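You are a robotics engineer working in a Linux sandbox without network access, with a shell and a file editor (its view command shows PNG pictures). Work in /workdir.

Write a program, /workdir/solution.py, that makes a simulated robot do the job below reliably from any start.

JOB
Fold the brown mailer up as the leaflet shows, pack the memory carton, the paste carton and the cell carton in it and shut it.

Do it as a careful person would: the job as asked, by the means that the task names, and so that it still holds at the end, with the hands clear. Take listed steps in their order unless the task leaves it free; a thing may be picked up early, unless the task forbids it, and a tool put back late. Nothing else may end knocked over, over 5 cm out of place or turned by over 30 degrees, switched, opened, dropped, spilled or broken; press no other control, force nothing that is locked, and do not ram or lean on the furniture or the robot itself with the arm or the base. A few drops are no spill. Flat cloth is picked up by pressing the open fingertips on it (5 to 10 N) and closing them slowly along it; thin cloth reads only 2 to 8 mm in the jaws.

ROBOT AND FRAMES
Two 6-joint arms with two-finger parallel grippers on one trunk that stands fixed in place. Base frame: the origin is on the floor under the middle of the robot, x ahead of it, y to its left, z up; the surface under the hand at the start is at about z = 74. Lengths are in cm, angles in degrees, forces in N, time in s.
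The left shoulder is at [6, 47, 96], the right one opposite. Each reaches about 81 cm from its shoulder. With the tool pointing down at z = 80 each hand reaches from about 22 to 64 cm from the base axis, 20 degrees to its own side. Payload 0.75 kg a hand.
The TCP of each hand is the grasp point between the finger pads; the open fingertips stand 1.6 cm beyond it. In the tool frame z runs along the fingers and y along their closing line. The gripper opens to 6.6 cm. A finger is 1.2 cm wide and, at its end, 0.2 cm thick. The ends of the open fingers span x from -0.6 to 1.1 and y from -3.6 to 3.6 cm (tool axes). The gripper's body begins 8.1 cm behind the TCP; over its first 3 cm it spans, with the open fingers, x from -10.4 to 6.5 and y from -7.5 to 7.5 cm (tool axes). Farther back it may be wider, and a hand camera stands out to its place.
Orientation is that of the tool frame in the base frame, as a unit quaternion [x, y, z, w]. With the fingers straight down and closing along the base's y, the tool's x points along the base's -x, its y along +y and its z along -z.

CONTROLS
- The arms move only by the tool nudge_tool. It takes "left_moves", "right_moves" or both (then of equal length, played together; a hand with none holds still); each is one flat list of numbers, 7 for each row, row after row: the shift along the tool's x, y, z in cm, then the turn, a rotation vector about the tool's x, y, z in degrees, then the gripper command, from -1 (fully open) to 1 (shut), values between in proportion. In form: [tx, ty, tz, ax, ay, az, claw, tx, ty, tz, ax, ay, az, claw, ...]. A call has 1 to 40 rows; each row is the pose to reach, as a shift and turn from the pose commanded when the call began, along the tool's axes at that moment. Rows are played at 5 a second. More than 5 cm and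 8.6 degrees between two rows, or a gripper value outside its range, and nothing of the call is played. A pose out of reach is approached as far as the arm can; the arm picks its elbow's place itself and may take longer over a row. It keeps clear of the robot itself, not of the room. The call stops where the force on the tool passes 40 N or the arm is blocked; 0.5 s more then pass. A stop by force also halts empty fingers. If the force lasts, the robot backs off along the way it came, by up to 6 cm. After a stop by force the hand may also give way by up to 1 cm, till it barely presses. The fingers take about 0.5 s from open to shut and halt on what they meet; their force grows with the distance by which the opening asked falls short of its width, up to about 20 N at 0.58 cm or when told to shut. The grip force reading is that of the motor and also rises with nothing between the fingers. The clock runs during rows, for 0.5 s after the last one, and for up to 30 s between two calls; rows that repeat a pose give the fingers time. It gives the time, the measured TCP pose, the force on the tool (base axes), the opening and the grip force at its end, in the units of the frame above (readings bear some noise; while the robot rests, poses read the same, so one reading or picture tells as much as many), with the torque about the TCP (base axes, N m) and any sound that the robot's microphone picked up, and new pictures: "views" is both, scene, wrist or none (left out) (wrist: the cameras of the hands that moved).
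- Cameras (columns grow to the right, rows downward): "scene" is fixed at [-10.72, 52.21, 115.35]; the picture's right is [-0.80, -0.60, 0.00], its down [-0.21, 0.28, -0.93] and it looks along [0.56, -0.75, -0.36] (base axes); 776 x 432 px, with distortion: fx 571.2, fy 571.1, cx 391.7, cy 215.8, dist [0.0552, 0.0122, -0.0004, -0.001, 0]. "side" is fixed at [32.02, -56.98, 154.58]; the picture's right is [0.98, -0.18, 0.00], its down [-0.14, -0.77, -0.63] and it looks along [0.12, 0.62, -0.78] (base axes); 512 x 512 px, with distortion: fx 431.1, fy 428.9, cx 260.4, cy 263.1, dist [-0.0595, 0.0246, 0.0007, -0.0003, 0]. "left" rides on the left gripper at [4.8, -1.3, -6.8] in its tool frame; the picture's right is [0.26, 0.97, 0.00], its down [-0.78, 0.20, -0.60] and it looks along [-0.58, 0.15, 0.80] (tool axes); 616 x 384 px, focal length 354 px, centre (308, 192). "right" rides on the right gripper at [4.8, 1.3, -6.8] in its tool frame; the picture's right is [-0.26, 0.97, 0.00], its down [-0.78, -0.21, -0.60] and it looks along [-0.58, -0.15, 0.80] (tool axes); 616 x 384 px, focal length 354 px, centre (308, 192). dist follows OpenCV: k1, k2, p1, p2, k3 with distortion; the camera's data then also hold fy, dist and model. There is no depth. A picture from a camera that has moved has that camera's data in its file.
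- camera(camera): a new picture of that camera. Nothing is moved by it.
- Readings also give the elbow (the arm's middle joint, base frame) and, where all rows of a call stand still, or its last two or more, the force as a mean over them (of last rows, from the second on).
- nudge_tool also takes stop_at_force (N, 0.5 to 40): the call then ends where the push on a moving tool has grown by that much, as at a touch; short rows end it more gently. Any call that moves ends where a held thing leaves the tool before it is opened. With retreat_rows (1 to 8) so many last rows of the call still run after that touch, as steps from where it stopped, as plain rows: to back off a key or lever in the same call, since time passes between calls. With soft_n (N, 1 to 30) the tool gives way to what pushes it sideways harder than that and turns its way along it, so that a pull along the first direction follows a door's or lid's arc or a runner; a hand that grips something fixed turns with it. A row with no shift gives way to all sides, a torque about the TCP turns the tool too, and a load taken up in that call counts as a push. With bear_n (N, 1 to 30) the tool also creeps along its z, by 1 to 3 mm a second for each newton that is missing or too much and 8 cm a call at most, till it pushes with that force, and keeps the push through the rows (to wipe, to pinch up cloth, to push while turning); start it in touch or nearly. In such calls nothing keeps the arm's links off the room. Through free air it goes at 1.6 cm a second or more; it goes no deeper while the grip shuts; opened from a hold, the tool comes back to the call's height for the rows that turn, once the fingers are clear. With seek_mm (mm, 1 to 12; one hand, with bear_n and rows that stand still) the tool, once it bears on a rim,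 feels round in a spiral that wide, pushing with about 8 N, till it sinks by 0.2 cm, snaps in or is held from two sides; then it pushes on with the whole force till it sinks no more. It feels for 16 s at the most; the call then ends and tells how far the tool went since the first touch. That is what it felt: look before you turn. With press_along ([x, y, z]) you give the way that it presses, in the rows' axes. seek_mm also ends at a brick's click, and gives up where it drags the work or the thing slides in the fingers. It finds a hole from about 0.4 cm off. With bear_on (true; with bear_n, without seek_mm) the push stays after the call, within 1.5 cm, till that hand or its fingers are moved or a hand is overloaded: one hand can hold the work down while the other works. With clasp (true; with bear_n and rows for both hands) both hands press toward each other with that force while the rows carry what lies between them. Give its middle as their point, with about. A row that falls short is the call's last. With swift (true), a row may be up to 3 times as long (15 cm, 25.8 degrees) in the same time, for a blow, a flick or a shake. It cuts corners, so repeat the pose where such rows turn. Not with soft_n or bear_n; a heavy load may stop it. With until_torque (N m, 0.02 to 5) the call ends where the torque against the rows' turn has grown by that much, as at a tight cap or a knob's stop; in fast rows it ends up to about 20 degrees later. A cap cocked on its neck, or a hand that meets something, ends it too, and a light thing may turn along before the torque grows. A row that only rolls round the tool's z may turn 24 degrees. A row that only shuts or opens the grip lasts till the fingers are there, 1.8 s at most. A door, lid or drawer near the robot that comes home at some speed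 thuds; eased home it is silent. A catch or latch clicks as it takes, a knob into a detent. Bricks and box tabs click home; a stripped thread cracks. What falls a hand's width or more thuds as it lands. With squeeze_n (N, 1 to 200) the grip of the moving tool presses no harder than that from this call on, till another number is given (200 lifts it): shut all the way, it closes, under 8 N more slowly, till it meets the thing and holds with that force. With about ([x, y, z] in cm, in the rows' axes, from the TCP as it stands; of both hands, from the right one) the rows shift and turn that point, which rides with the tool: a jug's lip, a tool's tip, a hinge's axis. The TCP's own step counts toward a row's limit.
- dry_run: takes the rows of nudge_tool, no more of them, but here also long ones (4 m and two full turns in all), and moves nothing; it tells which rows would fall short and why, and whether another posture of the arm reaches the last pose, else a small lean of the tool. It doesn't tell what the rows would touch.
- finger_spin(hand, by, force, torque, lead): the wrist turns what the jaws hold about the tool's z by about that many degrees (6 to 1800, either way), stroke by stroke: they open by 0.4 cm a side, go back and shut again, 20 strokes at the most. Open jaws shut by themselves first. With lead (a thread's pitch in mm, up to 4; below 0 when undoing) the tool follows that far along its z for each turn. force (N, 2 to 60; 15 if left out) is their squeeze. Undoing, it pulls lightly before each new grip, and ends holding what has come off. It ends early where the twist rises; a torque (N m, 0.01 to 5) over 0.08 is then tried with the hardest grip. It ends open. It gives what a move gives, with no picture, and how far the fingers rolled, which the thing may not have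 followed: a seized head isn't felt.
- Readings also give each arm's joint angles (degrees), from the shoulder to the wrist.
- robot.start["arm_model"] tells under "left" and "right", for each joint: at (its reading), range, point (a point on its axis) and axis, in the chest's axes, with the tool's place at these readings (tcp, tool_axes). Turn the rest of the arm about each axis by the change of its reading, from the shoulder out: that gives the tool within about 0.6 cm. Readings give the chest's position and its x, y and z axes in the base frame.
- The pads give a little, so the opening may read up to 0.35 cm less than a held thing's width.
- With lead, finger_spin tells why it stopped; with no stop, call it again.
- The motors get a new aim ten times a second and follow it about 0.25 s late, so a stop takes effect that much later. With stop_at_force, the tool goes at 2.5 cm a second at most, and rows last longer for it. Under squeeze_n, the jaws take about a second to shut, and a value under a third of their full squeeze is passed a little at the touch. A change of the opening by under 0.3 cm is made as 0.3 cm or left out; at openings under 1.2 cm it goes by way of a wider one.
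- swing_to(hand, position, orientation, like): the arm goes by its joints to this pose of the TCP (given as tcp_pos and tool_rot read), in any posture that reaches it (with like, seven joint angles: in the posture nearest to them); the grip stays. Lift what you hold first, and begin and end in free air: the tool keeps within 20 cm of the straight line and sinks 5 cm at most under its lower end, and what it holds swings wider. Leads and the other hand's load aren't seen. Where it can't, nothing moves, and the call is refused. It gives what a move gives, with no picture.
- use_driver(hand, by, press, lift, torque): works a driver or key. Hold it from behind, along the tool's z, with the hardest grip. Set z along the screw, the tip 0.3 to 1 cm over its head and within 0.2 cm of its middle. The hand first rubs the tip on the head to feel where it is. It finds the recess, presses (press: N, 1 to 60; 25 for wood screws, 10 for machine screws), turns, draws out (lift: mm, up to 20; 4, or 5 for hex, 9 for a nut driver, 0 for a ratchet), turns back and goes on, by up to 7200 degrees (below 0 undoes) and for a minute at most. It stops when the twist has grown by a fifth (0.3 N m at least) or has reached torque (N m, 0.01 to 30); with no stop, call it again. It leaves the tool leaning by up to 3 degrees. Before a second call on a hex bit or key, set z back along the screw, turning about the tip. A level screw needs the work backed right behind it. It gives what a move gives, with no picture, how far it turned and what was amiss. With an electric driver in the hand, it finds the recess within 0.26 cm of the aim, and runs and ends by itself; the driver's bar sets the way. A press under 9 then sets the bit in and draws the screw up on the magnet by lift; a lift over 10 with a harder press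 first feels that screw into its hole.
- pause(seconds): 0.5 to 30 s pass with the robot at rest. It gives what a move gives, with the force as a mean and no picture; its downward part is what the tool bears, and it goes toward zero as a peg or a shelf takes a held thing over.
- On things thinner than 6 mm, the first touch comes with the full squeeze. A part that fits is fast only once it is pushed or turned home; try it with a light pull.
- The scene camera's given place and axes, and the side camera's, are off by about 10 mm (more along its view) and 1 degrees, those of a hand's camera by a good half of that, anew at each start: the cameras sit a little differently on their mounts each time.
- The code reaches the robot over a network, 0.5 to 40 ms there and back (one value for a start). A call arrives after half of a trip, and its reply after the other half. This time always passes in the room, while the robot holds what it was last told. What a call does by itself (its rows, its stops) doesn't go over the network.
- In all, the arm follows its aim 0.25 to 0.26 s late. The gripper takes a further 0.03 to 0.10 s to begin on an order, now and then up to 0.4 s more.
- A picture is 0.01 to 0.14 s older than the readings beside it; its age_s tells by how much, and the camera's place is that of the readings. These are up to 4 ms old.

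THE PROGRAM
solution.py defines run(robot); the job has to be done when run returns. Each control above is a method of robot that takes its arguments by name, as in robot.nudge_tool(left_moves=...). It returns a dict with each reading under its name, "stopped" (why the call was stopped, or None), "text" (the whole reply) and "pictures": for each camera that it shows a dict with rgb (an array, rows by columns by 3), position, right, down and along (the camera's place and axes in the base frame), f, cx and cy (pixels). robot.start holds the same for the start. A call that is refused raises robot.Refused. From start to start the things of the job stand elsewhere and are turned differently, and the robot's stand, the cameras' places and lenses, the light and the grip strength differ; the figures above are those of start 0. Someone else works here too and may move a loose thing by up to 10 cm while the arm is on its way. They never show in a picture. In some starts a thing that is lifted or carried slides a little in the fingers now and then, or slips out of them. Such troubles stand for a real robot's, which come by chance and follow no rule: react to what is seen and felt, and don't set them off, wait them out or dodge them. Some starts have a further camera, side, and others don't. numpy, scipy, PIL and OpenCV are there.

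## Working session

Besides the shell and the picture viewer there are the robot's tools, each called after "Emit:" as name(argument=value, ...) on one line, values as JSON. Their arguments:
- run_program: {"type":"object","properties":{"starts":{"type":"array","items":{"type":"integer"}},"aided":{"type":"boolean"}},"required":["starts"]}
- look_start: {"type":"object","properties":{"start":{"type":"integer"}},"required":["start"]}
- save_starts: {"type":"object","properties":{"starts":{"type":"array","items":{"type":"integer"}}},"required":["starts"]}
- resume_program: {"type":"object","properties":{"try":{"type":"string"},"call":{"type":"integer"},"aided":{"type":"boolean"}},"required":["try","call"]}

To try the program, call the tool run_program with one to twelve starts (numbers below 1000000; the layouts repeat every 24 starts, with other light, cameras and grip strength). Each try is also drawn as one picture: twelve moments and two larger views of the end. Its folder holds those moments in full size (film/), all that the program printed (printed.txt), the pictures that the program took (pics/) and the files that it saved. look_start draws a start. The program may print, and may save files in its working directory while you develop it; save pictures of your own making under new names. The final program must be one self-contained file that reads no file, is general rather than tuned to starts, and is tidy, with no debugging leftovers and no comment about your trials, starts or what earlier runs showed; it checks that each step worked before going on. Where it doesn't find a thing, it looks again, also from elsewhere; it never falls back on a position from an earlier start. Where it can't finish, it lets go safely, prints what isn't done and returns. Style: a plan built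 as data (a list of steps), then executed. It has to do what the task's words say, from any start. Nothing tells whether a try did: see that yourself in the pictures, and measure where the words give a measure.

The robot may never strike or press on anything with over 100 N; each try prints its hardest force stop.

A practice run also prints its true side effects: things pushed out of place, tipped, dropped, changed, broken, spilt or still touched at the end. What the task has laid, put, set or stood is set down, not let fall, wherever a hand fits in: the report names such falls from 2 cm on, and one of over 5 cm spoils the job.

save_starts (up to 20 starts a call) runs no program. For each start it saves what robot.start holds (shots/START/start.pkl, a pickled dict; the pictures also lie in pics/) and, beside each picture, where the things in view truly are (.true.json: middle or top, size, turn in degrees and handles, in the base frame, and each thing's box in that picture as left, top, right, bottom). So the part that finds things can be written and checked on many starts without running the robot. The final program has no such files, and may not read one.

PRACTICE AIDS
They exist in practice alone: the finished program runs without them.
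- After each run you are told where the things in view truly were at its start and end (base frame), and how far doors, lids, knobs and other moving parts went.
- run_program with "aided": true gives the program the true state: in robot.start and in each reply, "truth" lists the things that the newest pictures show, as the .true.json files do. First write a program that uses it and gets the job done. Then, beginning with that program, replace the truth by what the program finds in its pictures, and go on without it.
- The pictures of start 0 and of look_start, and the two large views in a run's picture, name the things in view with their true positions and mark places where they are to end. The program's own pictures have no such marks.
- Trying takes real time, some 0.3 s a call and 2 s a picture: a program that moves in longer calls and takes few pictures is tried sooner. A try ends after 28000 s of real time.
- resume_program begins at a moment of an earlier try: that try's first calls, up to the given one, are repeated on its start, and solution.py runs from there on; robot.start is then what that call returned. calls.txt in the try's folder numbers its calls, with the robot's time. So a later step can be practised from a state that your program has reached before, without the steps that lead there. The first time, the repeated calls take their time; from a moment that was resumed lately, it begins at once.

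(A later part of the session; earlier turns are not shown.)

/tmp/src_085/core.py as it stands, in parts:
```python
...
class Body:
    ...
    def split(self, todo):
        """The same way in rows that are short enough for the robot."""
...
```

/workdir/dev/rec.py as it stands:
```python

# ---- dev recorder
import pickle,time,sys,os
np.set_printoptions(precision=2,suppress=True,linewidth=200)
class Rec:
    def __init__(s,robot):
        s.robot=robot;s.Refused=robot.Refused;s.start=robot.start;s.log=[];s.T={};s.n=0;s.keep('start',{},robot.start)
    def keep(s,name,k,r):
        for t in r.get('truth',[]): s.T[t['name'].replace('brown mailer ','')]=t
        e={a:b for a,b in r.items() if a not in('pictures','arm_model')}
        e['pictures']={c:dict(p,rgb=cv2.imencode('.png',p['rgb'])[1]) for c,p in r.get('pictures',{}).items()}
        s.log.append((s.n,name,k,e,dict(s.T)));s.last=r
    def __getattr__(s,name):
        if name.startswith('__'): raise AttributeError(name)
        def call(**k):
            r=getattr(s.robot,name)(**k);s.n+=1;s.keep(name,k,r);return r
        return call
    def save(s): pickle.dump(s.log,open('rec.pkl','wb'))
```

Emit:
resume_program(try="085_start304", call=302, aided=true)

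```text
start 304: the program ran to its end; ended at 551 s after 26 calls; force stops 0; side effects: wj mailer front is still touched; picture: runs/087_start304/film.png
truly, at the start (base frame, cm): brown mailer middle [45.2, -9.4, 74.1], turned 149.0 degrees; memory carton middle [37.0, 24.3, 74.8], turned -66.0 degrees; brown mailer inside top [45.0, -9.7, 74.3], turned 149.0 degrees; paste carton middle [32.1, 13.5, 74.9], turned 53.0 degrees; cell carton middle [57.6, 15.1, 74.8], turned 92.0 degrees; brown mailer right back ear middle [31.8, -10.7, 74.1], turned to 0.0 degrees (shut 90.0, open 0.0); brown mailer right lid wing middle [28.1, -18.2, 74.1], turned to 0.0 degrees (shut 90.0, open 0.0); brown mailer right front ear middle [40.3, 3.2, 74.1], turned to -0.0 degrees (shut 90.0, open 0.0); brown mailer right wall top middle [32.0, -1.3, 74.1], turned to -0.0 degrees (shut 90.0, open 0.0); brown mailer right outer wall middle [35.0, -3.1, 74.1], turned to -0.0 degrees (shut 90.0, open 0.0); brown mailer right inner wall middle [29.1, 0.5, 74.1], turned to -0.0 degrees (shut 90.0, open 0.0); brown mailer back wall middle [40.9, -16.5, 74.1], turned to -0.0 degrees (shut 90.0, open 0.0); brown mailer lid middle [36.6, -23.4, 74.1], turned to -0.0 degrees (shut 90.0, open 0.0); brown mailer tuck flap middle [32.6, -30.0, 74.1], turned to 0.0 degrees (shut 90.0, open 0.0); brown mailer front wall middle [49.5, -2.3, 74.1], turned to 0.0 degrees (shut 90.0, open 0.0); brown mailer left lid wing middle [45.2, -28.6, 74.1], turned to 0.0 degrees (shut 90.0, open 0.0)
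truly, at the end (base frame, cm): brown mailer middle [41.8, -10.8, 74.1], turned -88.0 degrees; memory carton middle [37.0, 24.3, 74.8], turned -66.0 degrees; brown mailer inside top [42.2, -10.8, 74.3], turned -88.0 degrees; paste carton middle [28.0, 13.6, 74.9], turned 91.0 degrees; cell carton middle [57.6, 15.1, 74.8], turned 92.0 degrees; brown mailer front wall middle [36.5, -11.0, 77.3], turned to 88.7 degrees (shut 90.0, open 0.0); brown mailer left front ear middle [38.5, -2.8, 77.2], turned to 98.6 degrees (shut 90.0, open 0.0); brown mailer left back ear middle [45.9, -2.1, 77.8], turned to 88.1 degrees (shut 90.0, open 0.0); brown mailer left outer wall middle [41.4, 1.2, 74.2], turned to 0.1 degrees (shut 90.0, open 0.0); brown mailer right front ear middle [39.1, -19.2, 77.2], turned to 94.0 degrees (shut 90.0, open 0.0); brown mailer back wall middle [48.3, -10.6, 77.0], turned to 64.3 degrees (shut 90.0, open 0.0); brown mailer left wall top middle [41.3, 4.7, 74.2], turned to 0.9 degrees (shut 90.0, open 0.0); brown mailer right back ear middle [46.4, -19.2, 77.8], turned to 89.0 degrees (shut 90.0, open 0.0); brown mailer lid middle [51.8, -10.5, 84.3], turned to 0.1 degrees (shut 90.0, open 0.0); brown mailer left inner wall middle [41.2, 8.0, 74.2], turned to -0.0 degrees (shut 90.0, open 0.0); brown mailer left lid wing middle [51.5, -0.5, 84.3], turned to 0.4 degrees (shut 90.0, open 0.0)
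truly, parts that move: brown mailer right back ear turns from 90 (shut) to 0 (open) degrees: 0 at the start, -20.9 to 150.5 on the way, 89 at the end; brown mailer right lid wing turns from 90 (shut) to 0 (open) degrees: 0 at the start, -0.1 to 0.5 on the way, 0.1 at the end; brown mailer right front ear turns from 90 (shut) to 0 (open) degrees: -0 at the start, -9.2 to 158.4 on the way, 94 at the end; brown mailer right wall top turns from 90 (shut) to 0 (open) degrees: -0 at the start, -0 to 1.3 on the way, 1 at the end; brown mailer right outer wall turns from 90 (shut) to 0 (open) degrees: -0 at the start, -0 to 0.6 on the way, 0.3 at the end; brown mailer right inner wall turns from 90 (shut) to 0 (open) degrees: -0 at the start, -0 to 1.3 on the way, 1 at the end; brown mailer back wall turns from 90 (shut) to 0 (open) degrees: -0 at the start, -0 to 85.5 on the way, 64.3 at the end; brown mailer lid turns from 90 (shut) to 0 (open) degrees: -0 at the start, -0 to 11.2 on the way, 0.1 at the end
END
```

```bash
cd /workdir; cat runs/087_start304/log.txt; ls runs/087_start304/pics; python3 - <<'E'
import cv2,glob,numpy as np
fs=sorted(glob.glob('runs/087_start304/pics/*right.png'))
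fs=[f for f in fs if not f.split('/')[-1].startswith('000')][:4]
ims=[cv2.imread(f) for f in fs]
cv2.imwrite('/tmp/m.png',np.vstack([np.hstack(ims[:2]),np.hstack(ims[2:4])]))
E
```

```text
at edge 278 M [ 41.8 -10.8   2. ] 74.1 0 tip [ -4.08 -21.18  17.44] F [ 3.  1. -5.] {'RFE': 94.0, 'RBE': 89.0}
arc2 282 M [ 41.8 -10.8   2. ] 74.1 0 tip [ -4.15 -21.12  18.92] F [ 2.  0. -6.] {'RFE': 94.0, 'RBE': 89.0}
arc4 286 M [ 41.8 -10.8   2. ] 74.1 0 tip [ -4.68 -21.14  20.52] F [ 2.  1. -6.] {'RFE': 94.0, 'RBE': 89.0}
arc7 290 M [ 41.8 -10.8   2. ] 74.1 0 tip [ -6.81 -20.2   24.27] F [-1. -0. -5.] {'RFE': 94.0, 'RBE': 89.0}
arc40 294 M [ 41.8 -10.8   2. ] 74.1 0 tip [-11.43 -16.27  28.55] F [ 4.  1. -2.] {'RFE': 94.0, 'RBE': 89.0}
  #300 t551 cpu5.0 M[41.8,-10.8,2.0] e[-0.5,0.3,0.1] FW=89 BW=64 LFE=99 LBE=88 RFE=94 RBE=89(+4) ROW=?(1) 
#300 END
345_right.json
345_right.png
346_scene.json
346_scene.png
349_right.json
349_right.png
350_scene.json
350_scene.png
353_right.json
353_right.png
354_scene.json
354_scene.png
357_right.json
357_right.png
358_scene.json
358_scene.png
361_right.json
361_right.png
362_scene.json
362_scene.png
365_scene.json
365_scene.png
366_right.json
366_right.png
367_left.json
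367_left.png
368_side.json
368_side.png
```

View /tmp/m.png

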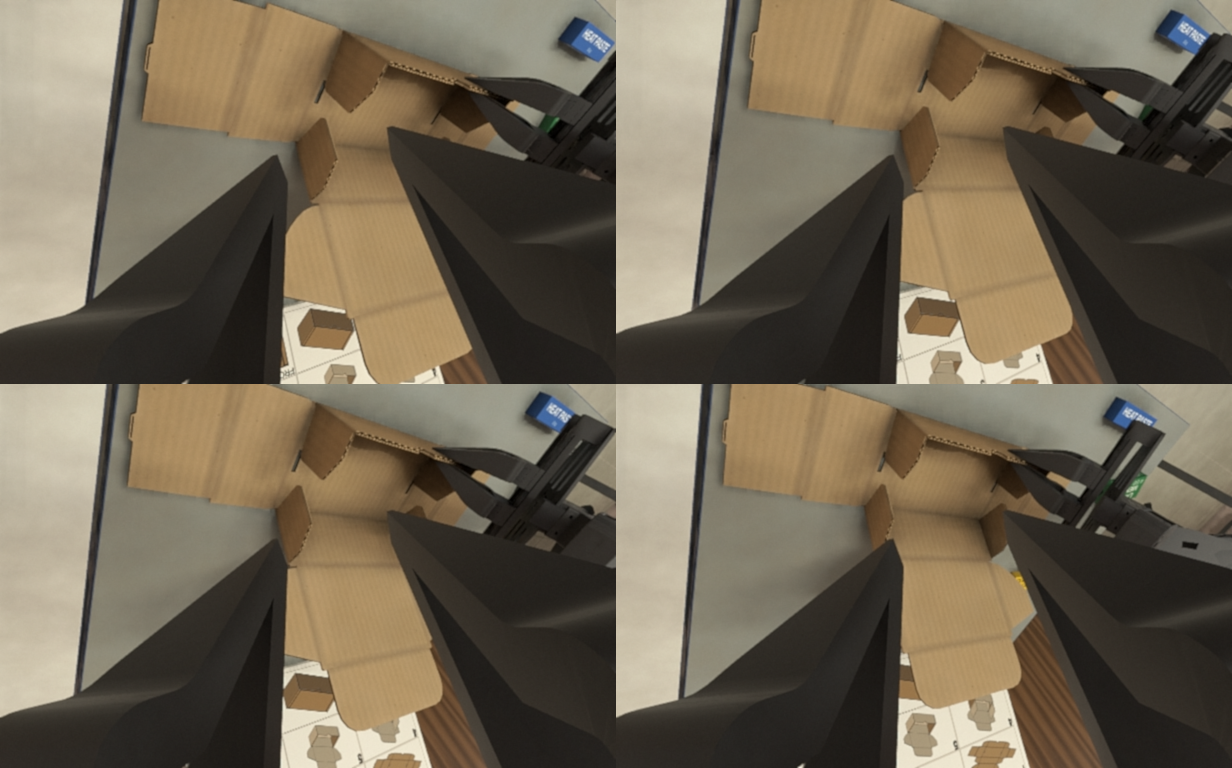

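```bash
cd /workdir; cat dev/x.sh; cat /tmp/cfg.py; cat /tmp/u.py; diff -r src /tmp/src_085; wc -l src/*.py
```

```text
#!/bin/bash
# x.sh [job.py ...]: solution = src/* (+ recorder + jobs)
cd /workdir; cat src/{core,model,sight,bench,layout,fold,pack,plan}.py > solution.py
if [ -n "$1" ]; then cat dev/rec.py "$@" >> solution.py; fi
RESUME=("086_start304",274)
def job(B):
    R=B.body.robot;F=Folder(B,'right');A=F.arm
    B.mailer.place[:3]=(41.3,-10.6,2.5)
    send=Body.send;n=[0]
    def show(tag):
        B.body.wait(0.5);v=[B.view(c) for c in ('right','scene')];T=fresh(R,2)
        m=R.T['brown mailer'];p=tplace(m,1);o=vec(*p[:2]+(-0.5,0.3),74);M=rot_z(p[2])
        log(tag,R.n,'M',p.round(2),m['centre'][2],m['tilt'],'tip',(M.T@(A.now(-1).tip-o)).round(2),'F',(M.T@A.force).round(),{short(k):t['now'] for k,t in T.items() if 'now' in t and k.startswith('right')})
    def fake(b,plan,opt):
        n[0]+=1
        if n[0]<=4:
            for side,(tcp,axes,hand) in plan[-1].items(): b[side].command,b[side].goal=(tcp,axes),hand
            if n[0]==4: show('at edge')
        elif n[0]==5:
            for a,c in ((0,2),(2,4),(4,7),(7,40)): send(b,plan[a:c],opt);show(f'arc{c}')
        else: send(b,plan,opt)
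    Body.send=fake
    F.lift_side()
import ast,re,collections
s=open('/workdir/solution.py').read();t=ast.parse(s)
names=collections.Counter(re.findall(r'[A-Za-z_]\w*',s))
for n in ast.walk(t):
    if isinstance(n,(ast.FunctionDef,ast.ClassDef)) and names[n.name]<2: print('unused def',n.name)
    if isinstance(n,ast.Name) and isinstance(n.ctx,ast.Store) and names[n.id]<2: print('unused name',n.id)
    if isinstance(n,ast.Attribute) and isinstance(n.ctx,ast.Store) and names[n.attr]<2: print('unused attr',n.attr)
    if isinstance(n,ast.alias) and names[n.asname or n.name]<2: print('unused import',n.name)
    if isinstance(n,ast.FunctionDef):
        body=' '.join(ast.unparse(b) for b in n.body)
        for a in n.args.args:
            if a.arg!='self' and not re.search(r'\b'+a.arg+r'\b',body): print('unused arg',n.name,a.arg)
for i,l in enumerate(s.split('\n')):
    if len(l)>120: print(i+1,len(l))
print(len(s.split('\n')))
   216 src/bench.py
   458 src/core.py
   469 src/fold.py
   193 src/layout.py
   169 src/model.py
   295 src/pack.py
   201 src/plan.py
   277 src/sight.py
  2278 total
```

```bash
cd /workdir; cat src/fold.py
```

```text
# ---------------------------------------------------------------- a hand at work

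class Worker:
    """One hand. Poses about the mailer are written for the left hand; the right one mirrors them."""

    def __init__(self, bench, side):
        self.bench, self.side, self.body, self.arm = bench, side, bench.body, bench.body[side]

    def pose(self, *args, **options):
        return frame_at(self.bench.mailer.place, self.side)(*args, **options)

    def move(self, *poses, **options):
        self.body.move(**options, **{self.side: list(poses)})

    def swing(self, pose, dwell=0):
        self.body.swing(dwell, **{self.side: pose})

    def choose(self, poses, *choices, **options):
        return self.body.choose(self.side, poses, *choices, **options)

    def own(self, panel):
        return f"{self.side} {panel}"

    def approach(self, pose):
        """Goes to a pose near the mailer. Unless the other hand holds it, it may have been moved meanwhile."""
        self.swing(pose, dwell=0 if self.bench.holder else 2)
        if not self.bench.holder:
            self.bench.confirm(self.side)

    def expect(self, angles):
        """Names the creases about to be worked, each with the angles at which it may end; the likeliest first."""
        self.bench.outcomes = [dict(zip(angles, choice)) for choice in product(*angles.values())]

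    def withdraw(self):
        self.bench.stand_by(self.side)
        self.bench.inspect()

    def touch(self, pose, force, step=0.4):
        self.move(pose.raised(1.6))
        self.move(pose.raised(0.5), pose.pushing(force), step=step, dwell=1)

    def loosen(self):
        """Comes away from whatever the hand touches or pinches."""
        hand = self.arm.goal
        if hand.tip[2] < TABLE + STAND_BY[0][2] - 1 or hand.shut or self.arm.width < 1:
            loose = hand.opened(min(self.arm.width + 3, OPEN) if hand.shut else hand.width)
            self.move(hand.raised(0), loose, loose, loose.backed(3).raised(1.5), loose.backed(7).raised(5), squeeze=200)

    def let_go(self):
        self.loosen()
        self.bench.stand_by(self.side)


def release(bench):
    if bench.holder:
        worker, bench.holder = bench.holder[0], None
        worker.let_go()


def steer(bench, goal):
    """One stage of the blank's way to a place, with fingertips that press on it."""
    body, force = bench.body, 9
    end, ways = next_stage(bench, bench.mailer.place[:3], goal, hindrance(bench, *bench.cartons.values()))
    body.swing(2, **{side: way[0].raised(6) for side, way in ways.items()})
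    bench.confirm(*ways)
    body.move(**{side: way[0].raised(1.5) for side, way in ways.items()})
    body.move(step=0.4, dwell=1, **{side: [way[0].raised(0.5), way[0].pushing(force)] for side, way in ways.items()})
    body.move(step=1, dwell=1, **{side: [
        replace(hand, push=force * (ahead / max(2 * np.linalg.norm(ahead), 0.2) - (0, 0, 1)))
        for hand, ahead in zip(way, np.gradient([hand.tip for hand in way], axis=0))] for side, way in ways.items()})
    body.move(**{side: [way[-1].pushing(force), way[-1].raised(0.7), way[-1].raised(6)] for side, way in ways.items()})
    bench.mailer.place[:3] = end
    bench.stand_by(*ways)
    bench.inspect()


# ---------------------------------------------------------------- folding
# Folded card springs back, so each crease is bent well past its place and kept there a while.

ENDS = {"back": 1, "front": -1}
EAR_LENGTH = 4.55


class Folder(Worker):
    """The holds and strokes that make the box."""

    def hold(self, way):
        release(self.bench)
        way(self)
        self.bench.holder = self, way
        self.bench.inspect()

    def press(self, spot, angles, force):
        self.approach(self.pose((*spot, 6), aim(*angles)))
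        self.touch(self.pose((*spot, 0.35), aim(*angles)), force)

    def press_floor(self):
        """Bears on the floor with the hand turned so that both walls can rise beside it."""
        def poses(camera):
            return [self.pose((-1.5, 1, z), aim(-80, 45, camera)) for z in (0.35, 6)]

        self.press((-1.5, 1), (-80, 45, *self.choose(poses, (15, 25, 0, 35, -12, 45))), 14)

    def press_side(self):
        self.press((1, 13.5), (-90, 43, 180), 18)

    def press_rim(self):
        """Bears on the side wall's top with both fingertips, beside the lid's way."""
        def pose(y, z, inward=0.0, down=0.0):
            return self.pose((-0.7, y, z), aim(-90, 40, -90), 5.8, push=(0, -inward, -down))

        self.approach(pose(12, 12))
        self.move(pose(8.3, 8.5))
        self.move(pose(8.3, 7.4), pose(8.2, 6.9, 2, 12), step=0.4, dwell=2)

    def wall_grip(self, width, part=0.0, place=None):
        """Jaws round the front wall, `part` of the way from upright to how it leans;
        between the wings once they are bent."""
        frame = frame_at(self.bench.mailer.place if place is None else place, self.side)
        lean = part * 5 * cos(self.bench.folds["front wall"])
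        y, tilt = (-2, 25) if self.bench.folds[self.own("wing")] > 45 else (3, 40)
        return frame((-WALL_X - lean, y, 4.2), aim(-90, tilt, 90), width, shut=width <= CARD)

    def pinch_wall(self, force=8):
        grip = self.wall_grip
        self.approach(grip(4, 1).raised(9))
        self.move(grip(4, 1).raised(3), grip(4, 1), grip(2.5, 0.5), grip(1.5))
        self.move(grip(CARD), dwell=3)
        self.move(grip(CARD).pushing(force), dwell=1)
        if not 0.1 < self.arm.width < 0.7:
            raise Failed("the front wall isn't between the fingers")

    def drag_box(self, goal):
        self.pinch_wall(force=0)
        before = self.bench.mailer.folded({})
        start = before.place[:3]
        places = np.linspace(start, start + (*(goal - start)[:2], wrap(goal[2] - start[2])), 6)
        self.move(*(self.wall_grip(CARD, place=place) for place in places), step=1, turn=4, dwell=3)
        self.bench.mailer.place[:3] = places[-1]
        self.bench.take_along(before)
        self.let_go()
        self.bench.inspect()

    def ear_frame(self, end, x, wall=None):
        """Axes on the crease of an ear: y out along the flat ear, z off its wall."""
        name, sign = f"{end} wall", SIDES[self.side]
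        axes, shift = self.bench.mailer.folded({} if wall is None else {name: wall}).frames()[name]
        return Frame(shift + axes @ vec(x * ENDS[end], EAR_Y * sign, 0), axes * (1, sign, 1))

    def scoop_ear(self, end):
        """One fingertip stands by the crease; the other takes the ear's edge, close to the table, and turns it up."""
        def pose(lean, angle=-2.5, shut=False):
            axes = rot_x(angle) @ rot_y(-lean) @ aim(90, 0, 180)
            return self.ear_frame(end, 8)((0, -1.3, CARD), axes, EAR_LENGTH + 0.9 if shut else OPEN, -1, shut=shut)

        pose = partial(pose, *self.choose(lambda lean: [pose(lean), pose(lean, 38, True)], (0, 5, 10, 15, -8)))
        self.approach(pose().raised(6))
        self.expect({self.own(f"{end} ear"): (17, 0)})
        self.touch(pose(), 10, step=0.3)
        self.move(pose(shut=True).pushing(10), dwell=6, squeeze=7)
        self.move(*(pose(angle, True).pushing(10) for angle in (-5, -5, 38)), turn=7.5)
        eased, loose = pose(38, True).raised(0.5, shut=False), pose(38)
        self.move(eased, eased, loose.raised(1), loose.raised(1), loose.raised(6), squeeze=200)
        self.withdraw()

    def lift_wall(self, end):
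        """Slips a finger under the bent ear, pinches it, and lifts its wall by it."""
        ear, wall = (self.bench.folds[name] for name in (self.own(f"{end} ear"), f"{end} wall"))
        along, top, rest = aim(-90, 40, 180)[:, 2], 65, 29

        def edge(angle):
            return vec(0, EAR_LENGTH * cos(angle), CARD / 2 + EAR_LENGTH * sin(angle))

        def under(x, pitch, angle=ear, out=0.0, up=0.0):
            tip = edge(angle) + along * min(0.62 * edge(ear)[2] / cos(40), 2) + (0, out, up)
            return self.ear_frame(end, x)(tip, aim(-90, 40, 180) @ rot_y(pitch * ENDS[end]), 3.3, 1)

        def grip(x, pitch, angle, width=CARD, force=0.0):
            return self.ear_frame(end, x, angle)((0, 1.22, 1.6), aim(-90, 40, 180) @ rot_y(pitch * ENDS[end]),
                                                 width, 0, (0, 0, force), width <= CARD)

        way = self.choose(lambda *way: [under(*way, out=2.2), grip(*way, wall), grip(*way, top)],
                          (8.2, 7.2), (25, 18, 10, 2))
        under, grip = partial(under, *way), partial(grip, *way)
        self.approach(under(out=2.2, up=6))
        self.expect({f"{end} wall": (27, 14, 0), self.own(f"{end} ear"): (24, 5)})
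        self.move(under(out=2.2, up=1.5))
        self.move(under(out=2.2, up=0.3), under(out=1.2), under(out=-0.3),
                  *(under(angle) for angle in (25, 35) if angle > ear), grip(wall, 2), step=0.7)
        self.move(grip(wall), dwell=3)
        self.move(*(grip(angle, force=4) for angle in np.linspace(wall + 7, top, 9)), dwell=1)
        self.move(*(grip(top + (rest - top) * part, force=4 - 4 * part) for part in np.linspace(0, 1, 6)))
        loose = grip(rest, 2.5)
        self.move(loose, loose, loose.backed(4), loose.backed(4).raised(5))
        self.withdraw()

    def fork(self, angle, force=0.0, y=None, gap=0.0, low=True, width=4.0):
        """Open jaws round the side of the lid, whose back rests on one fingertip."""
        radius = 8.6 if low else np.interp(angle, (30, 88, 114), (18, 18.6, 8.6))
        y = np.interp(angle, (60, 90), (6.2 if low else 4, 6.2)) if y is None else y
        along = aim(np.interp(angle, (30, 88, 114, 143), (-70, -90, -82, -80)),
                    np.interp(angle, (88, 114, 143), (64, 58, 56)), 0)[:, 2]
        normal = vec(-sin(angle), 0, cos(angle))
        tip = vec(WALL_X + radius * cos(angle), y, CARD / 2 + radius * sin(angle)) - (CARD / 2 + gap) * normal
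        return self.pose(tip, facing(along, normal), width, -1, normal * force)

    def sweep_back(self, top=143, seconds=15):
        """Leads the back wall over by the lid: far out while it is low, near its crease from upright on."""
        folds = self.bench.folds
        low = folds["back wall"] > 55
        start = folds["back wall"] + folds["lid"] * (0.3 if low else 0.65)
        fork = partial(self.fork, low=low, width=5 if top < 100 else 4)
        self.approach(fork(start, y=17 if low else 12, gap=2).raised(4))
        flattened = {self.own("back ear"): (0,)} if top > 100 else {}
        self.expect({"back wall": (86, 72, 58, 43, 28), "lid": (0, 20), **flattened})
        self.move(fork(start, y=15 if low else 11, gap=2), fork(start, gap=2), fork(start))
        self.move(*(fork(angle, min((angle - start) / 20, np.interp(angle, (90, 114, 140), (1.5, 2.8, 4))))
                    for angle in np.linspace(start, top, 2 + int((top - start) / 7))), step=2)
        self.body.wait(seconds)
        self.move(*(fork(angle, (angle - 83) / 25, low=True) for angle in np.linspace(top, 83, 2 + (top - 83) // 9)),
                  fork(83, gap=2, low=True), fork(83, y=16, gap=2, low=True))
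        self.withdraw()

    def sweep_front(self, top=143, seconds=10):
        """The shut fingers push the front wall over from outside."""
        def pose(angle, force=0.0, gap=0.0):
            x, z = ((6.22 * cos(angle) + 0.45, 6.22 * sin(angle) - 1.3) if angle <= 90 else
                    (4.9 * cos(angle) + 0.45 * sin(angle), 4.9 * sin(angle) - 0.35 * cos(angle)))
            return self.pose((-WALL_X - x - gap, -5, CARD / 2 + z), aim(0, 22, 180),
                             push=force * vec(sin(angle), 0, cos(angle)))

        start = self.bench.folds["front wall"]
        self.approach(pose(start, gap=1).raised(7))
        self.expect({"front wall": (84, 65, 46, 28), self.own("front ear"): (0,)})
        self.move(pose(start, gap=1))
        self.move(*(pose(angle, min(4, (angle - start) / 9)) for angle in np.linspace(start, top, 12)))
        self.body.wait(seconds)
        self.move(*(pose(angle, (angle - 85) / 17) for angle in np.linspace(top, 85, 5)[1:]),
                  pose(78, gap=1), pose(78, gap=1).raised(9))
        self.withdraw()

    def fold_ear(self, end):
        """The shut fingers lead an ear in about its crease. At the back they begin low, since the
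        wall gives way, and the gripper has to be in front of the lid's wing before it goes in."""
        sign, back = ENDS[end], end == "back"
        hinge = 5.3 + 2.5 * cos(self.bench.folds[f"{end} wall"])

        def pose(angle, force=0.0, gap=0.55, out=0.0):
            radius, z, tilt, azimuth = (np.interp(angle, (20, 42, 75), values) for values in (
                (3.7, 3.4, 3.1), (1.9, 2, 3.3), (54, 55, 60), (-86, -78, -72)))
            x = np.interp(angle, (60, 130), (hinge, 6.4))
            if not back:
                x, radius, z, tilt, azimuth = hinge, np.interp(angle, (42, 75), (2.8, 3.1)), 3.5, 61, -90
            y = EAR_Y + out + radius * cos(angle) + 0.3 * sin(angle)
            return self.pose((sign * (x - radius * sin(angle) + gap * cos(angle)), y, z),
                             aim(azimuth, tilt, azimuth - 90), push=-force * vec(sign * cos(angle), sin(angle), 0))

        self.approach(pose(0, gap=2.4, out=3.5).raised(5))
        self.expect({self.own(f"{end} ear"): (92, 65, 35, 5), f"{end} wall": (70, 85) if back else (88,)})
        self.move(pose(0, gap=2.4, out=3).raised(0.5), pose(0, gap=2.2), step=2)
        self.move(pose(0, 2.5), pose(20, 2.5), pose(42, 2.5), step=1.2, dwell=1)
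        self.move(*(pose(angle, 2) for angle in np.linspace(58, 162 if back else 138, 7)), step=1.2)
        self.body.wait(8)
        self.move(*map(pose, (135, 120, 105, 85, 70)), pose(70).backed(6), pose(70).backed(7).raised(6), step=1.2)
        self.withdraw()

    def lift_side(self):
        """A finger pad takes the flat side's outer edge and lifts it by friction."""
        def pose(y, z, inward=0.0, down=0.0):
            return self.pose((-2.5, y, z), aim(-90, 20, 180), 3, 1, (0, -inward, -down))

        def arc(angle, force=0.0, out=0.0):
            radius = np.interp(angle, (0, 3, 6, 10, 15, 22, 30, 60), (12.98, 12.96, 12.9, 12.75, 12.5, 12.2, 12, 11.8))
            return pose(SIDE_Y + radius * cos(angle) + out, 0.1 + radius * sin(angle),
                        force * cos(angle), force * sin(angle) / 2)

        self.approach(pose(EDGE_Y + 1.2, 6))
        self.expect({self.own("outer wall"): (32, 16, 0)})
        self.touch(pose(EDGE_Y + 1.2, 0.1), 2)
        self.move(pose(EDGE_Y + 1, 0.1, 1.5, 2), pose(EDGE_Y, 0.1, 1.5, 2), pose(EDGE_Y, 0.1, 4, 2), step=0.3, dwell=1)
        self.move(*(arc(angle, 4) for angle in (1, 3, 6, 10, 15, 22, 30, 41, 52, 63, 74)), dwell=5)
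        self.move(arc(59, out=1.2), arc(44, out=2.5), arc(29, out=3.7), arc(29, out=3.7).raised(4))
        self.withdraw()

    def roll_pose(self, lean, outer, top, inner, force=2.5, gap=0.0):
        """One fingertip on the inner wall's back; the other comes to lie outside the outer wall."""
        angle = outer + top + inner
        along = np.interp(angle, (55, 140, 200, 235), (3.2, 3.2, 4, 4.2))
        y, z, _ = (vec(SIDE_Y, CARD / 2, 0) + (TOP_Y - SIDE_Y) * heading(outer)
                   + (INNER_Y - TOP_Y) * heading(outer + top) + along * heading(angle)
                   + (CARD / 2 + 0.26 * max(sin(angle), 0) + gap) * heading(angle - 90))
        tilt = np.interp(angle, (55, 120, 200, 250), (45, 32, 14, 0))
        axes = rot_y(np.interp(angle, (55, 150), (0, -lean))) @ aim(-90, tilt, 180)
        return self.pose((-0.7, y, max(z, CARD)), axes, np.interp(angle, (125, 170, 195, 225), (0, 6, 6, 4.4)), -1,
                         force * vec(0, -sin(angle), cos(angle)))

    def pinch_pose(self, lean, y, z, tilt, width, force=0.0, shut=True):
        """Jaws round the rolled side wall, given by the fingertip that is inside the box."""
        return self.pose((-0.7, y, z), rot_y(-lean) @ aim(-90, tilt, 180), width, -1, (0, force, 0), shut)

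    def side_lean(self):
        return self.choose(lambda lean: [self.pinch_pose(lean, 6, 2.1, -6, 2.9)], (21, 25, 29, 33))[0]

    def roll_side(self):
        """Rolls the side wall up and over the ears, and slides its tab home."""
        lean = self.side_lean()
        pinch, roll = partial(self.pinch_pose, lean), partial(self.roll_pose, lean)
        creases = [self.own(name) for name in ("outer wall", "wall top", "inner wall")]
        start = vec(*(self.bench.folds[name] for name in creases))
        under, out = roll(*start, 0, 1.5), self.bench.mailer.axes[:, 1] * SIDES[self.side]
        self.approach(under.moved(5.5 * out).raised(5))
        self.bench.outcomes = [dict(zip(creases, angles)) for angles in (
            (90, 85, 95), (70, 60, 70), (47, 53, 44), (40, 25, 20), (25, 5, 10))]
        self.move(under.moved(4 * out).raised(0.5), under)
        self.move(*(roll(*start + vec(91 - start[0], 8, 8) * part, 1.5 * part) for part in np.linspace(0, 1, 5)),
                  step=1.5)
        self.move(*(roll(91, top, 12) for top in (45, 60, 75, 85)), step=1.5)
        self.move(*(roll(91, 90, inner) for inner in (20, 32, 45)), step=1)
        self.slide_tab(pinch)

    def slide_tab(self, pinch):
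        """Pinches the rolled wall flat; the pads then slide down it and draw its tab into the slot."""
        self.move(pinch(5.4, 2.7, 0, 4, 2, False), pinch(6.3, 2.1, -6, 2.9, 3, False), step=1)
        self.move(pinch(6.6, 2.1, -6, 2.4, 3), dwell=3)
        self.move(pinch(7.6, 2.6, 0, 1.4, 5), pinch(8, 3, 5, 1, 5), turn=3, dwell=3)
        self.move(pinch(8, 2.6, 0, 1), dwell=1)
        self.move(pinch(8, 2.6, 0, 1), dwell=3, squeeze=7)
        self.move(pinch(8, 1.4, 0, 1).pushing(16), step=0.3, dwell=3)
        loose = self.arm.goal.opened(3)
        self.move(*[pinch(8, 1.4, 0, 1)] * 2, loose, loose, loose.backed(7), loose.backed(7).raised(4), squeeze=200)
        self.bench.listen(self.side)
        self.withdraw()

    def pinch_side(self):
        """Takes hold of a rolled wall again whose tab has missed the slot."""
        pinch = partial(self.pinch_pose, self.side_lean())
        self.approach(pinch(5.4, 2.7, 0, 4.6, shut=False).backed(7).raised(4))
        self.move(pinch(5.4, 2.7, 0, 4.6, shut=False).backed(5))
        self.slide_tab(pinch)

    def press_top(self):
        """Lays both fingers across the rolled wall and bears on its inner edge, under which the tab is."""
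        top = self.pose((-0.7, 7.1, 6.9), aim(-90, 50, -90), 4)
        self.approach(top.backed(5).raised(3))
        self.touch(top, 16)
        self.body.wait(2)
        self.move(top.raised(1), top.backed(5).raised(3))
        self.bench.listen(self.side)
        self.bench.seated |= self.bench.locked & {self.side}
        self.withdraw()

    def fold_wing(self):
        def pose(angle, force=0.0, gap=0.55, radius=4.3):
            azimuth = np.interp(angle, (20, 110), (-90, -70))
            tip = WALL_X - radius * sin(angle) + gap * cos(angle), WING_Y + radius * cos(angle) + 0.4 * sin(angle), 11.6
            return self.pose(tip, aim(azimuth, 75, azimuth - 90), push=-force * heading(angle))

        self.approach(pose(0, gap=2, radius=9))
        self.expect({self.own("wing"): (98, 75, 50, 25, 0)})
        self.move(pose(0, gap=2))
        self.move(*(pose(angle, 2.7) for angle in np.linspace(0, 158, 13)), step=1.3)
        self.body.wait(8)
        self.move(*map(pose, (150, 130, 110, 90, 75)), pose(75).backed(5), step=1.5)
        self.withdraw()

    def view_profile(self):
        """Withdraws by way of a place from which the lid and the tuck show from the side."""
        self.swing(self.pose((1, 17, 16), aim(-90, 30, 75), OPEN), dwell=3)
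        profile = self.bench.view(self.side)
        self.bench.stand_by(self.side)
        self.bench.track([profile, *map(self.bench.view, self.bench.mounts)])

    def lift_lid(self):
        """The shut fingers come in under the tuck from the side and lead a lid that hangs open back past upright."""
        def pose(tilt, lid, force=0.0, y=5.0):
            return self.pose(on_tuck(lid, tuck, 3, -0.7) + (0, y, 0), aim(-90, tilt, 180),
                             push=force * vec(cos(lid), 0, sin(lid)))

        lid, tuck = self.bench.folds["lid"], self.bench.folds["tuck"]
        way = np.linspace(lid, -15, 9)
        pose = partial(pose, *self.choose(
            lambda tilt: [pose(tilt, lid, y=12).raised(-2.5), *(pose(tilt, angle) for angle in way)], (70, 62, 54)))
        self.approach(pose(lid, y=15).raised(2))
        self.expect({"lid": (5, 25, lid), "tuck": (tuck,)})
        self.move(pose(lid, y=12).raised(-2.5), pose(lid).raised(-2.5), step=1.5)
        self.move(*(pose(angle, 2) for angle in way), step=1.5)
        self.body.wait(6)
        self.move(pose(0), pose(15), pose(25), pose(25, y=14), step=1.5)
        self.view_profile()

    def fold_tuck(self):
        """Pinches the tuck from above and turns it forward."""
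        def pose(lean, lid, tuck, force=0.0, width=CARD):
            axes = rot_y(-lid - tuck - min(force, max(tuck, 0))) @ aim(-90, lean, 90)
            return self.pose(on_tuck(lid, tuck, 2) + (0, 2, 0), axes, width, shut=width <= CARD).pushing(force)

        lid, tuck = self.bench.folds["lid"], self.bench.folds["tuck"]
        way = np.linspace((lid, tuck), (-3, 96), 14)
        pose = partial(pose, *self.choose(lambda lean: [pose(lean, *angles) for angles in way], (0, 6, 12, 18)))
        self.approach(self.pose(on_tuck(lid, tuck, 7.3) + (0, 2, 0), aim(-35, max(lid + tuck + 10, 20), 90), 5))
        self.expect({"tuck": (55, 30, 5), "lid": (0, 15)})
        self.move(pose(lid, tuck, width=4))
        self.move(pose(lid, tuck), dwell=3)
        self.move(*(pose(*angles, 4) for angles in way))
        self.body.wait(10)
        self.move(pose(-2, 90, 3), pose(-1, 75, 2), pose(0, 60))
        loose = pose(0, 60, width=4)
        self.move(loose, loose, loose.backed(7))
        self.view_profile()

    def shut_lid(self):
        """Open jaws straddle the corner of lid and tuck, bend the tuck in and lead it
        behind the front wall; then the fingertip that rests on the lid presses it shut."""
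        def corner(lean, lid, tuck, gap, force):
            tilt, spot = max(0, lid - 25), on_tuck(lid, tuck, 3.8, CARD / 2)
            depth = CARD / 2 - (spot - on_tuck(lid, tuck, 0)) @ vec(cos(lid), 0, sin(lid))
            axes = rot_y(-tilt) @ aim(-90, lean, 90)
            return self.pose(spot, axes, depth / cos(lid - tilt) + gap, -1).pushing(force)

        folds = self.bench.folds
        start, tucks = max(folds["lid"] + 1.6 * (folds["back wall"] - 90), 0), np.linspace(folds["tuck"] + 5, 118, 5)
        caught = max(start, 25)
        lean, = self.choose(lambda lean: [corner(lean, start, tucks[0], 1.5, 0).backed(5)], (0, 6, 12, 18))
        corner = partial(corner, lean)
        self.approach(corner(start, tucks[0], 1.5, 0).backed(5))
        self.expect({"lid": (90, 78, 62, 45, 28, 10), "tuck": (92, 60)})
        self.move(corner(start, tucks[0], 1.5, 0).backed(1),
                  *(corner(start, *stage) for stage in zip(tucks, (1.5, 1.5, 1.4, 1.2, 0.7), (0, 3, 4, 5, 6))),
                  *(corner(lid, 120, 0.4, 6) for lid in np.linspace(start, caught, 4)[1:]), step=1.2)
        self.feel_depth("the fingers don't go down round the lid's corner")
        self.move(corner(caught, 122, -0.2, 4), squeeze=11, dwell=3)
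        self.move(*(corner(lid, 122, -0.2, 4) for lid in np.linspace(caught, 64, 6)[1:]), step=1.5)
        self.move(self.on_lid(68, 4, 15, 4.2), self.on_lid(70, 5, 0, 4.8), self.on_lid(76, 5, 0), squeeze=200, step=1.2)
        self.feel_depth("the tuck doesn't go down behind the front wall")
        release(self.bench)
        self.push_lid(80, 12)

    def feel_depth(self, trouble):
        if self.arm.now(self.arm.goal.finger).tip[2] > self.arm.goal.tip[2] + 1.2:
            raise Failed(trouble)

    def on_lid(self, lid, force, tilt=8, width=OPEN):
        return self.pose(on_tuck(lid, 0, 6.5 - LID_LENGTH, CARD / 2), rot_y(-tilt) @ aim(-90, 7, 90), width, 1,
                         -force * vec(cos(lid), 0, sin(lid)))

    def push_lid(self, lid, force):
        self.move(self.on_lid(lid, 7), self.on_lid(90, force), step=1.2, dwell=5)
        self.body.wait(5)
        self.move(*(self.on_lid(90, 0).raised(height) for height in (0, 1, 9)))
        self.view_profile()

    def press_lid(self):
        """Presses home a lid whose tuck is in."""
        lid = self.bench.folds["lid"]
        self.approach(self.on_lid(lid, 0).raised(6))
        self.expect({"lid": (90, lid)})
        self.move(self.on_lid(lid, 0).raised(1))
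        self.push_lid(lid, 18)


def on_tuck(lid, tuck, along, off=0.0):
    """A point `along` the tuck from its crease and `off` its back, with the back wall upright."""
    def way(angle):
        return vec(-sin(angle), 0, cos(angle))

    return (vec(WALL_X, 0, CARD / 2 + WALL_HEIGHT) + LID_LENGTH * way(lid)
            + along * way(lid + tuck) + off * way(lid + tuck - 90))
```

```bash
cd /workdir; cat src/plan.py
```

```text
# ---------------------------------------------------------------- the plan

@dataclass
class Step:
    """`act` is tried till `done` holds; the steps that it needs are seen to before each try."""
    what: str
    act: Callable
    done: Callable
    needs: tuple = ()
    tries: int = 3
    vital: bool = True


def take_stock(bench):
    """Finds the blank and the cartons, learns the robot's errors from them and chooses where to work."""
    views = bench.survey()
    bench.find_mounts(views)
    search(bench.mailer, views, np.arange(24, 68, 2), np.arange(-48, 20, 2), np.arange(0, 360, 10))
    if not bench.calibrate(views, (6, 5, 4, 3, 2, 1.5, 1, 0.7, 0.5, 0.4)):
        raise bench.missing("the blank")
    for name in CARTONS:
        if not bench.find_carton(name, views):
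            raise bench.missing(f"the {name} carton")
    bench.table, bench.tables = bare_tables(views, bench.mailer, bench.cartons.values())
    bench.flat_place, bench.clutter = flat_place(bench), hindrance(bench) > 0


def measure_up(bench):
    """Learns the robot's errors anew at the place where it will fold."""
    if not bench.calibrate(bench.survey(), (2, 1.5, 1, 0.7, 0.5, 0.4)):
        raise bench.missing("the blank")


def make_first(moves, otherwise=None):
    move = next(filter(None, moves), otherwise)
    if move is None:
        raise Failed("there is no way to move a carton")
    move()


def make_plan(bench):
    folders = {side: Folder(bench, side) for side in SIDES}
    packers = [Packer(bench, side) for side in ("right", "left")]
    left, right, packer = folders["left"], folders["right"], packers[0]

    def folded(*marks):
        """Whether any of the creases, given with an angle each, has passed it."""
        return lambda: any(bench.folds[name] > angle for name, angle in marks)

    hands_off = Step("let go of the mailer", partial(release, bench), lambda: not bench.holder)
    in_sight = Step("look for a carton", lambda: packer.seek(min(bench.lost)), lambda: not bench.lost)

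    def in_the_way():
        area = ~grown(~work_area(bench), 0.5)
        return [name for name, carton in bench.cartons.items() if (footprint(carton) & area).any()]

    def at_hand(room, margin, carton):
        return any(any(hand.grips(carton, room, margin=margin)) for hand in packers)

    def clear_one():
        """Moves a carton aside; if possible to where the open box will leave room to grip it."""
        area = ~grown(work_area(bench), 0.5)
        names = [name for name, carton in bench.cartons.items() if not at_hand(packer.room(name), 0.15, carton)]
        names += in_the_way()
        make_first(find_move(bench, packers, name, area, partial(at_hand, packer.room(name, mailer=mailer), margin))
                   for mailer, margin in ((OPEN_BOX, 0.7), (bench.mailer, 0.15)) for name in names)

    def placed(goal, slack, tries=12):
        """The step that keeps the mailer at the place that `goal` gives."""
        def act():
            if bench.folds["front wall"] < 60:
                steer(bench, goal())
            else:
                folders["left" if bench.mailer.place[1] > WORK[1] + 3 else "right"].drag_box(goal())

        return Step("bring the mailer to its place", act, lambda: near(bench.mailer.place, goal(), slack),
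                    (hands_off,), tries)

    at_flat_place, at_box_place = placed(lambda: bench.flat_place, 1.8), placed(lambda: WORK, 1.2, 4)

    def held(folder, way, needs=(at_box_place,)):
        return Step("hold the mailer", partial(folder.hold, way), lambda: bench.holder == (folder, way), needs)

    def steadied(side):
        return held(folders[OTHER[side]], Folder.pinch_wall)

    ears_bent = {end: Step(f"bend up the {end} ear", partial(right.scoop_ear, end),
                           folded((f"right {end} ear", 10), (f"{end} wall", 17)), (hands_off, at_flat_place), 6)
                 for end in ENDS}
    walls_lifted = {end: Step(f"lift the {end} wall", partial(right.lift_wall, end), folded((f"{end} wall", 17)),
                              (ears_bent[end], held(left, Folder.press_floor, (at_flat_place,))))
                    for end in ENDS}

    def ear_in(side, end):
        return Step(f"fold the {side} {end} ear in", partial(folders[side].fold_ear, end),
                    folded((f"{side} {end} ear", 76), (f"{side} outer wall", 15)), (steadied(side),))

    def side_wall(side):
        folder, outer = folders[side], f"{side} outer wall"
        lifted = Step(f"lift the {side} side", folder.lift_side, folded((outer, 18)), (steadied(side),))
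        upright = Step("set the back wall upright", partial(folder.sweep_back, 92, 3),
                       folded(("back wall", 82)), (steadied(side),), tries=1, vital=False)
        rolled = Step(f"roll the {side} side wall over", folder.roll_side,
                      lambda: bench.folds[outer] > 80 and bench.folds[f"{side} wall top"] > 50,
                      (lifted, upright, steadied(side)))
        strokes = cycle((folder.press_top, folder.pinch_side))
        return Step(f"press the {side} side wall home", lambda: next(strokes)(), lambda: side in bench.seated,
                    (rolled, steadied(side)), 5)

    def unpacked():
        return [name for name in CARTONS if name not in bench.laid or not bench.mailer.holds(bench.cartons[name])]

    def packing_move(name):
        """The move that packs a carton or brings it nearer to the packing hand, if there is one.
        One that has slipped into the box is laid anew if the fingers fit round it."""
        grips = partial(packer.grips, room=packer.room(name), leans=PACKING_LEANS)
        for way in grips(bench.cartons[name]):
            return partial(packer.pack, name, way)
        if bench.mailer.holds(bench.cartons[name]):
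            return partial(bench.laid.add, name)
        return find_move(bench, packers, name, within_reach("right", 68), lambda moved: any(grips(moved, margin=0.5)))

    side_held = held(left, Folder.press_side, (at_flat_place,))
    overhung = folded(("tuck", 20), ("lid", 30))
    rim_held = held(left, Folder.press_rim, (replace(at_box_place, done=lambda: overhung() or at_box_place.done()),))
    lid_up = Step("lift the lid back", right.lift_lid, lambda: bench.folds["lid"] < 30, (rim_held,))
    tuck_bent = Step("bend the tuck", right.fold_tuck, folded(("tuck", 40)), (lid_up, rim_held))

    def tuck_in():
        return bench.folds["lid"] > (58 if bench.folds["tuck"] > 85 else 72)

    return [
        Step("find the things", partial(take_stock, bench), lambda: bench.table is not None),
        Step("move the cartons out of the way", clear_one, lambda: not (bench.lost or in_the_way()), (in_sight,), 18),
        placed(lambda: bench.flat_place, 1),
        Step("measure up", partial(measure_up, bench), lambda: len(bench.blanks) > 1),
        *ears_bent.values(),
        *walls_lifted.values(),
        Step("raise the back wall", right.sweep_back, folded(("back wall", 70)), (side_held,)),
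        at_box_place,
        Step("raise the front wall", right.sweep_front, folded(("front wall", 74)), (held(left, Folder.press_side),)),
        ear_in("left", "back"), ear_in("left", "front"), ear_in("right", "front"), ear_in("right", "back"),
        side_wall("right"), side_wall("left"),
        Step("pack the cartons", lambda: make_first(map(packing_move, unpacked()), partial(make_way, bench)),
             lambda: not (bench.lost or unpacked()),
             (hands_off, in_sight, placed(lambda: bench.packing_place, 1.2, 4)), 20),
        *(Step(f"bend the {side} wing in", folders[side].fold_wing, folded((f"{side} wing", 88)), (steadied(side),))
          for side in ("right", "left")),
        tuck_bent,
        Step("shut the lid", right.shut_lid, tuck_in, (lid_up, tuck_bent, rim_held)),
        Step("press the lid home", right.press_lid, folded(("lid", 84))),
    ]


def recover(bench):
    """Lets go of everything and looks at what there is. The hand that holds the mailer
    goes last; else the one goes first that is farther over on the other's side."""
    holding, bench.holder = bench.holder and bench.holder[0].side, None
    hands = [Packer(bench, side) for side in SIDES]
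    hands.sort(key=lambda hand: (hand.side == holding, SIDES[hand.side] * (hand.arm.goal.tip[1] - WORK[1])))
    for hand in hands:
        with suppress(Failed):
            hand.loosen()
        for _ in range(3):
            with suppress(Failed):
                hand.escape()
                break
    if bench.table is not None:
        with suppress(Failed):
            bench.seek_mailer()


def achieve(bench, step):
    """Does a step and what it needs. False if it can't be done."""
    for attempt in range(step.tries + 1):
        try:
            if step.done():
                return True
            if attempt == step.tries:
                break
            if not all(achieve(bench, need) for need in step.needs):
                return False
            if not step.done():
                step.act()
        except (Failed, ValueError) as trouble:
            print(f"Trouble with '{step.what}': {trouble}.")
            recover(bench)
    return not step.vital


def run(robot):
    bench = Bench(robot)
    plan = make_plan(bench)
    for index, step in enumerate(plan):
        if not achieve(bench, step):
            recover(bench)
            print("Not done:", "; ".join(later.what for later in plan[index:]))
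            return
    print("The mailer is folded, packed and shut.")
```

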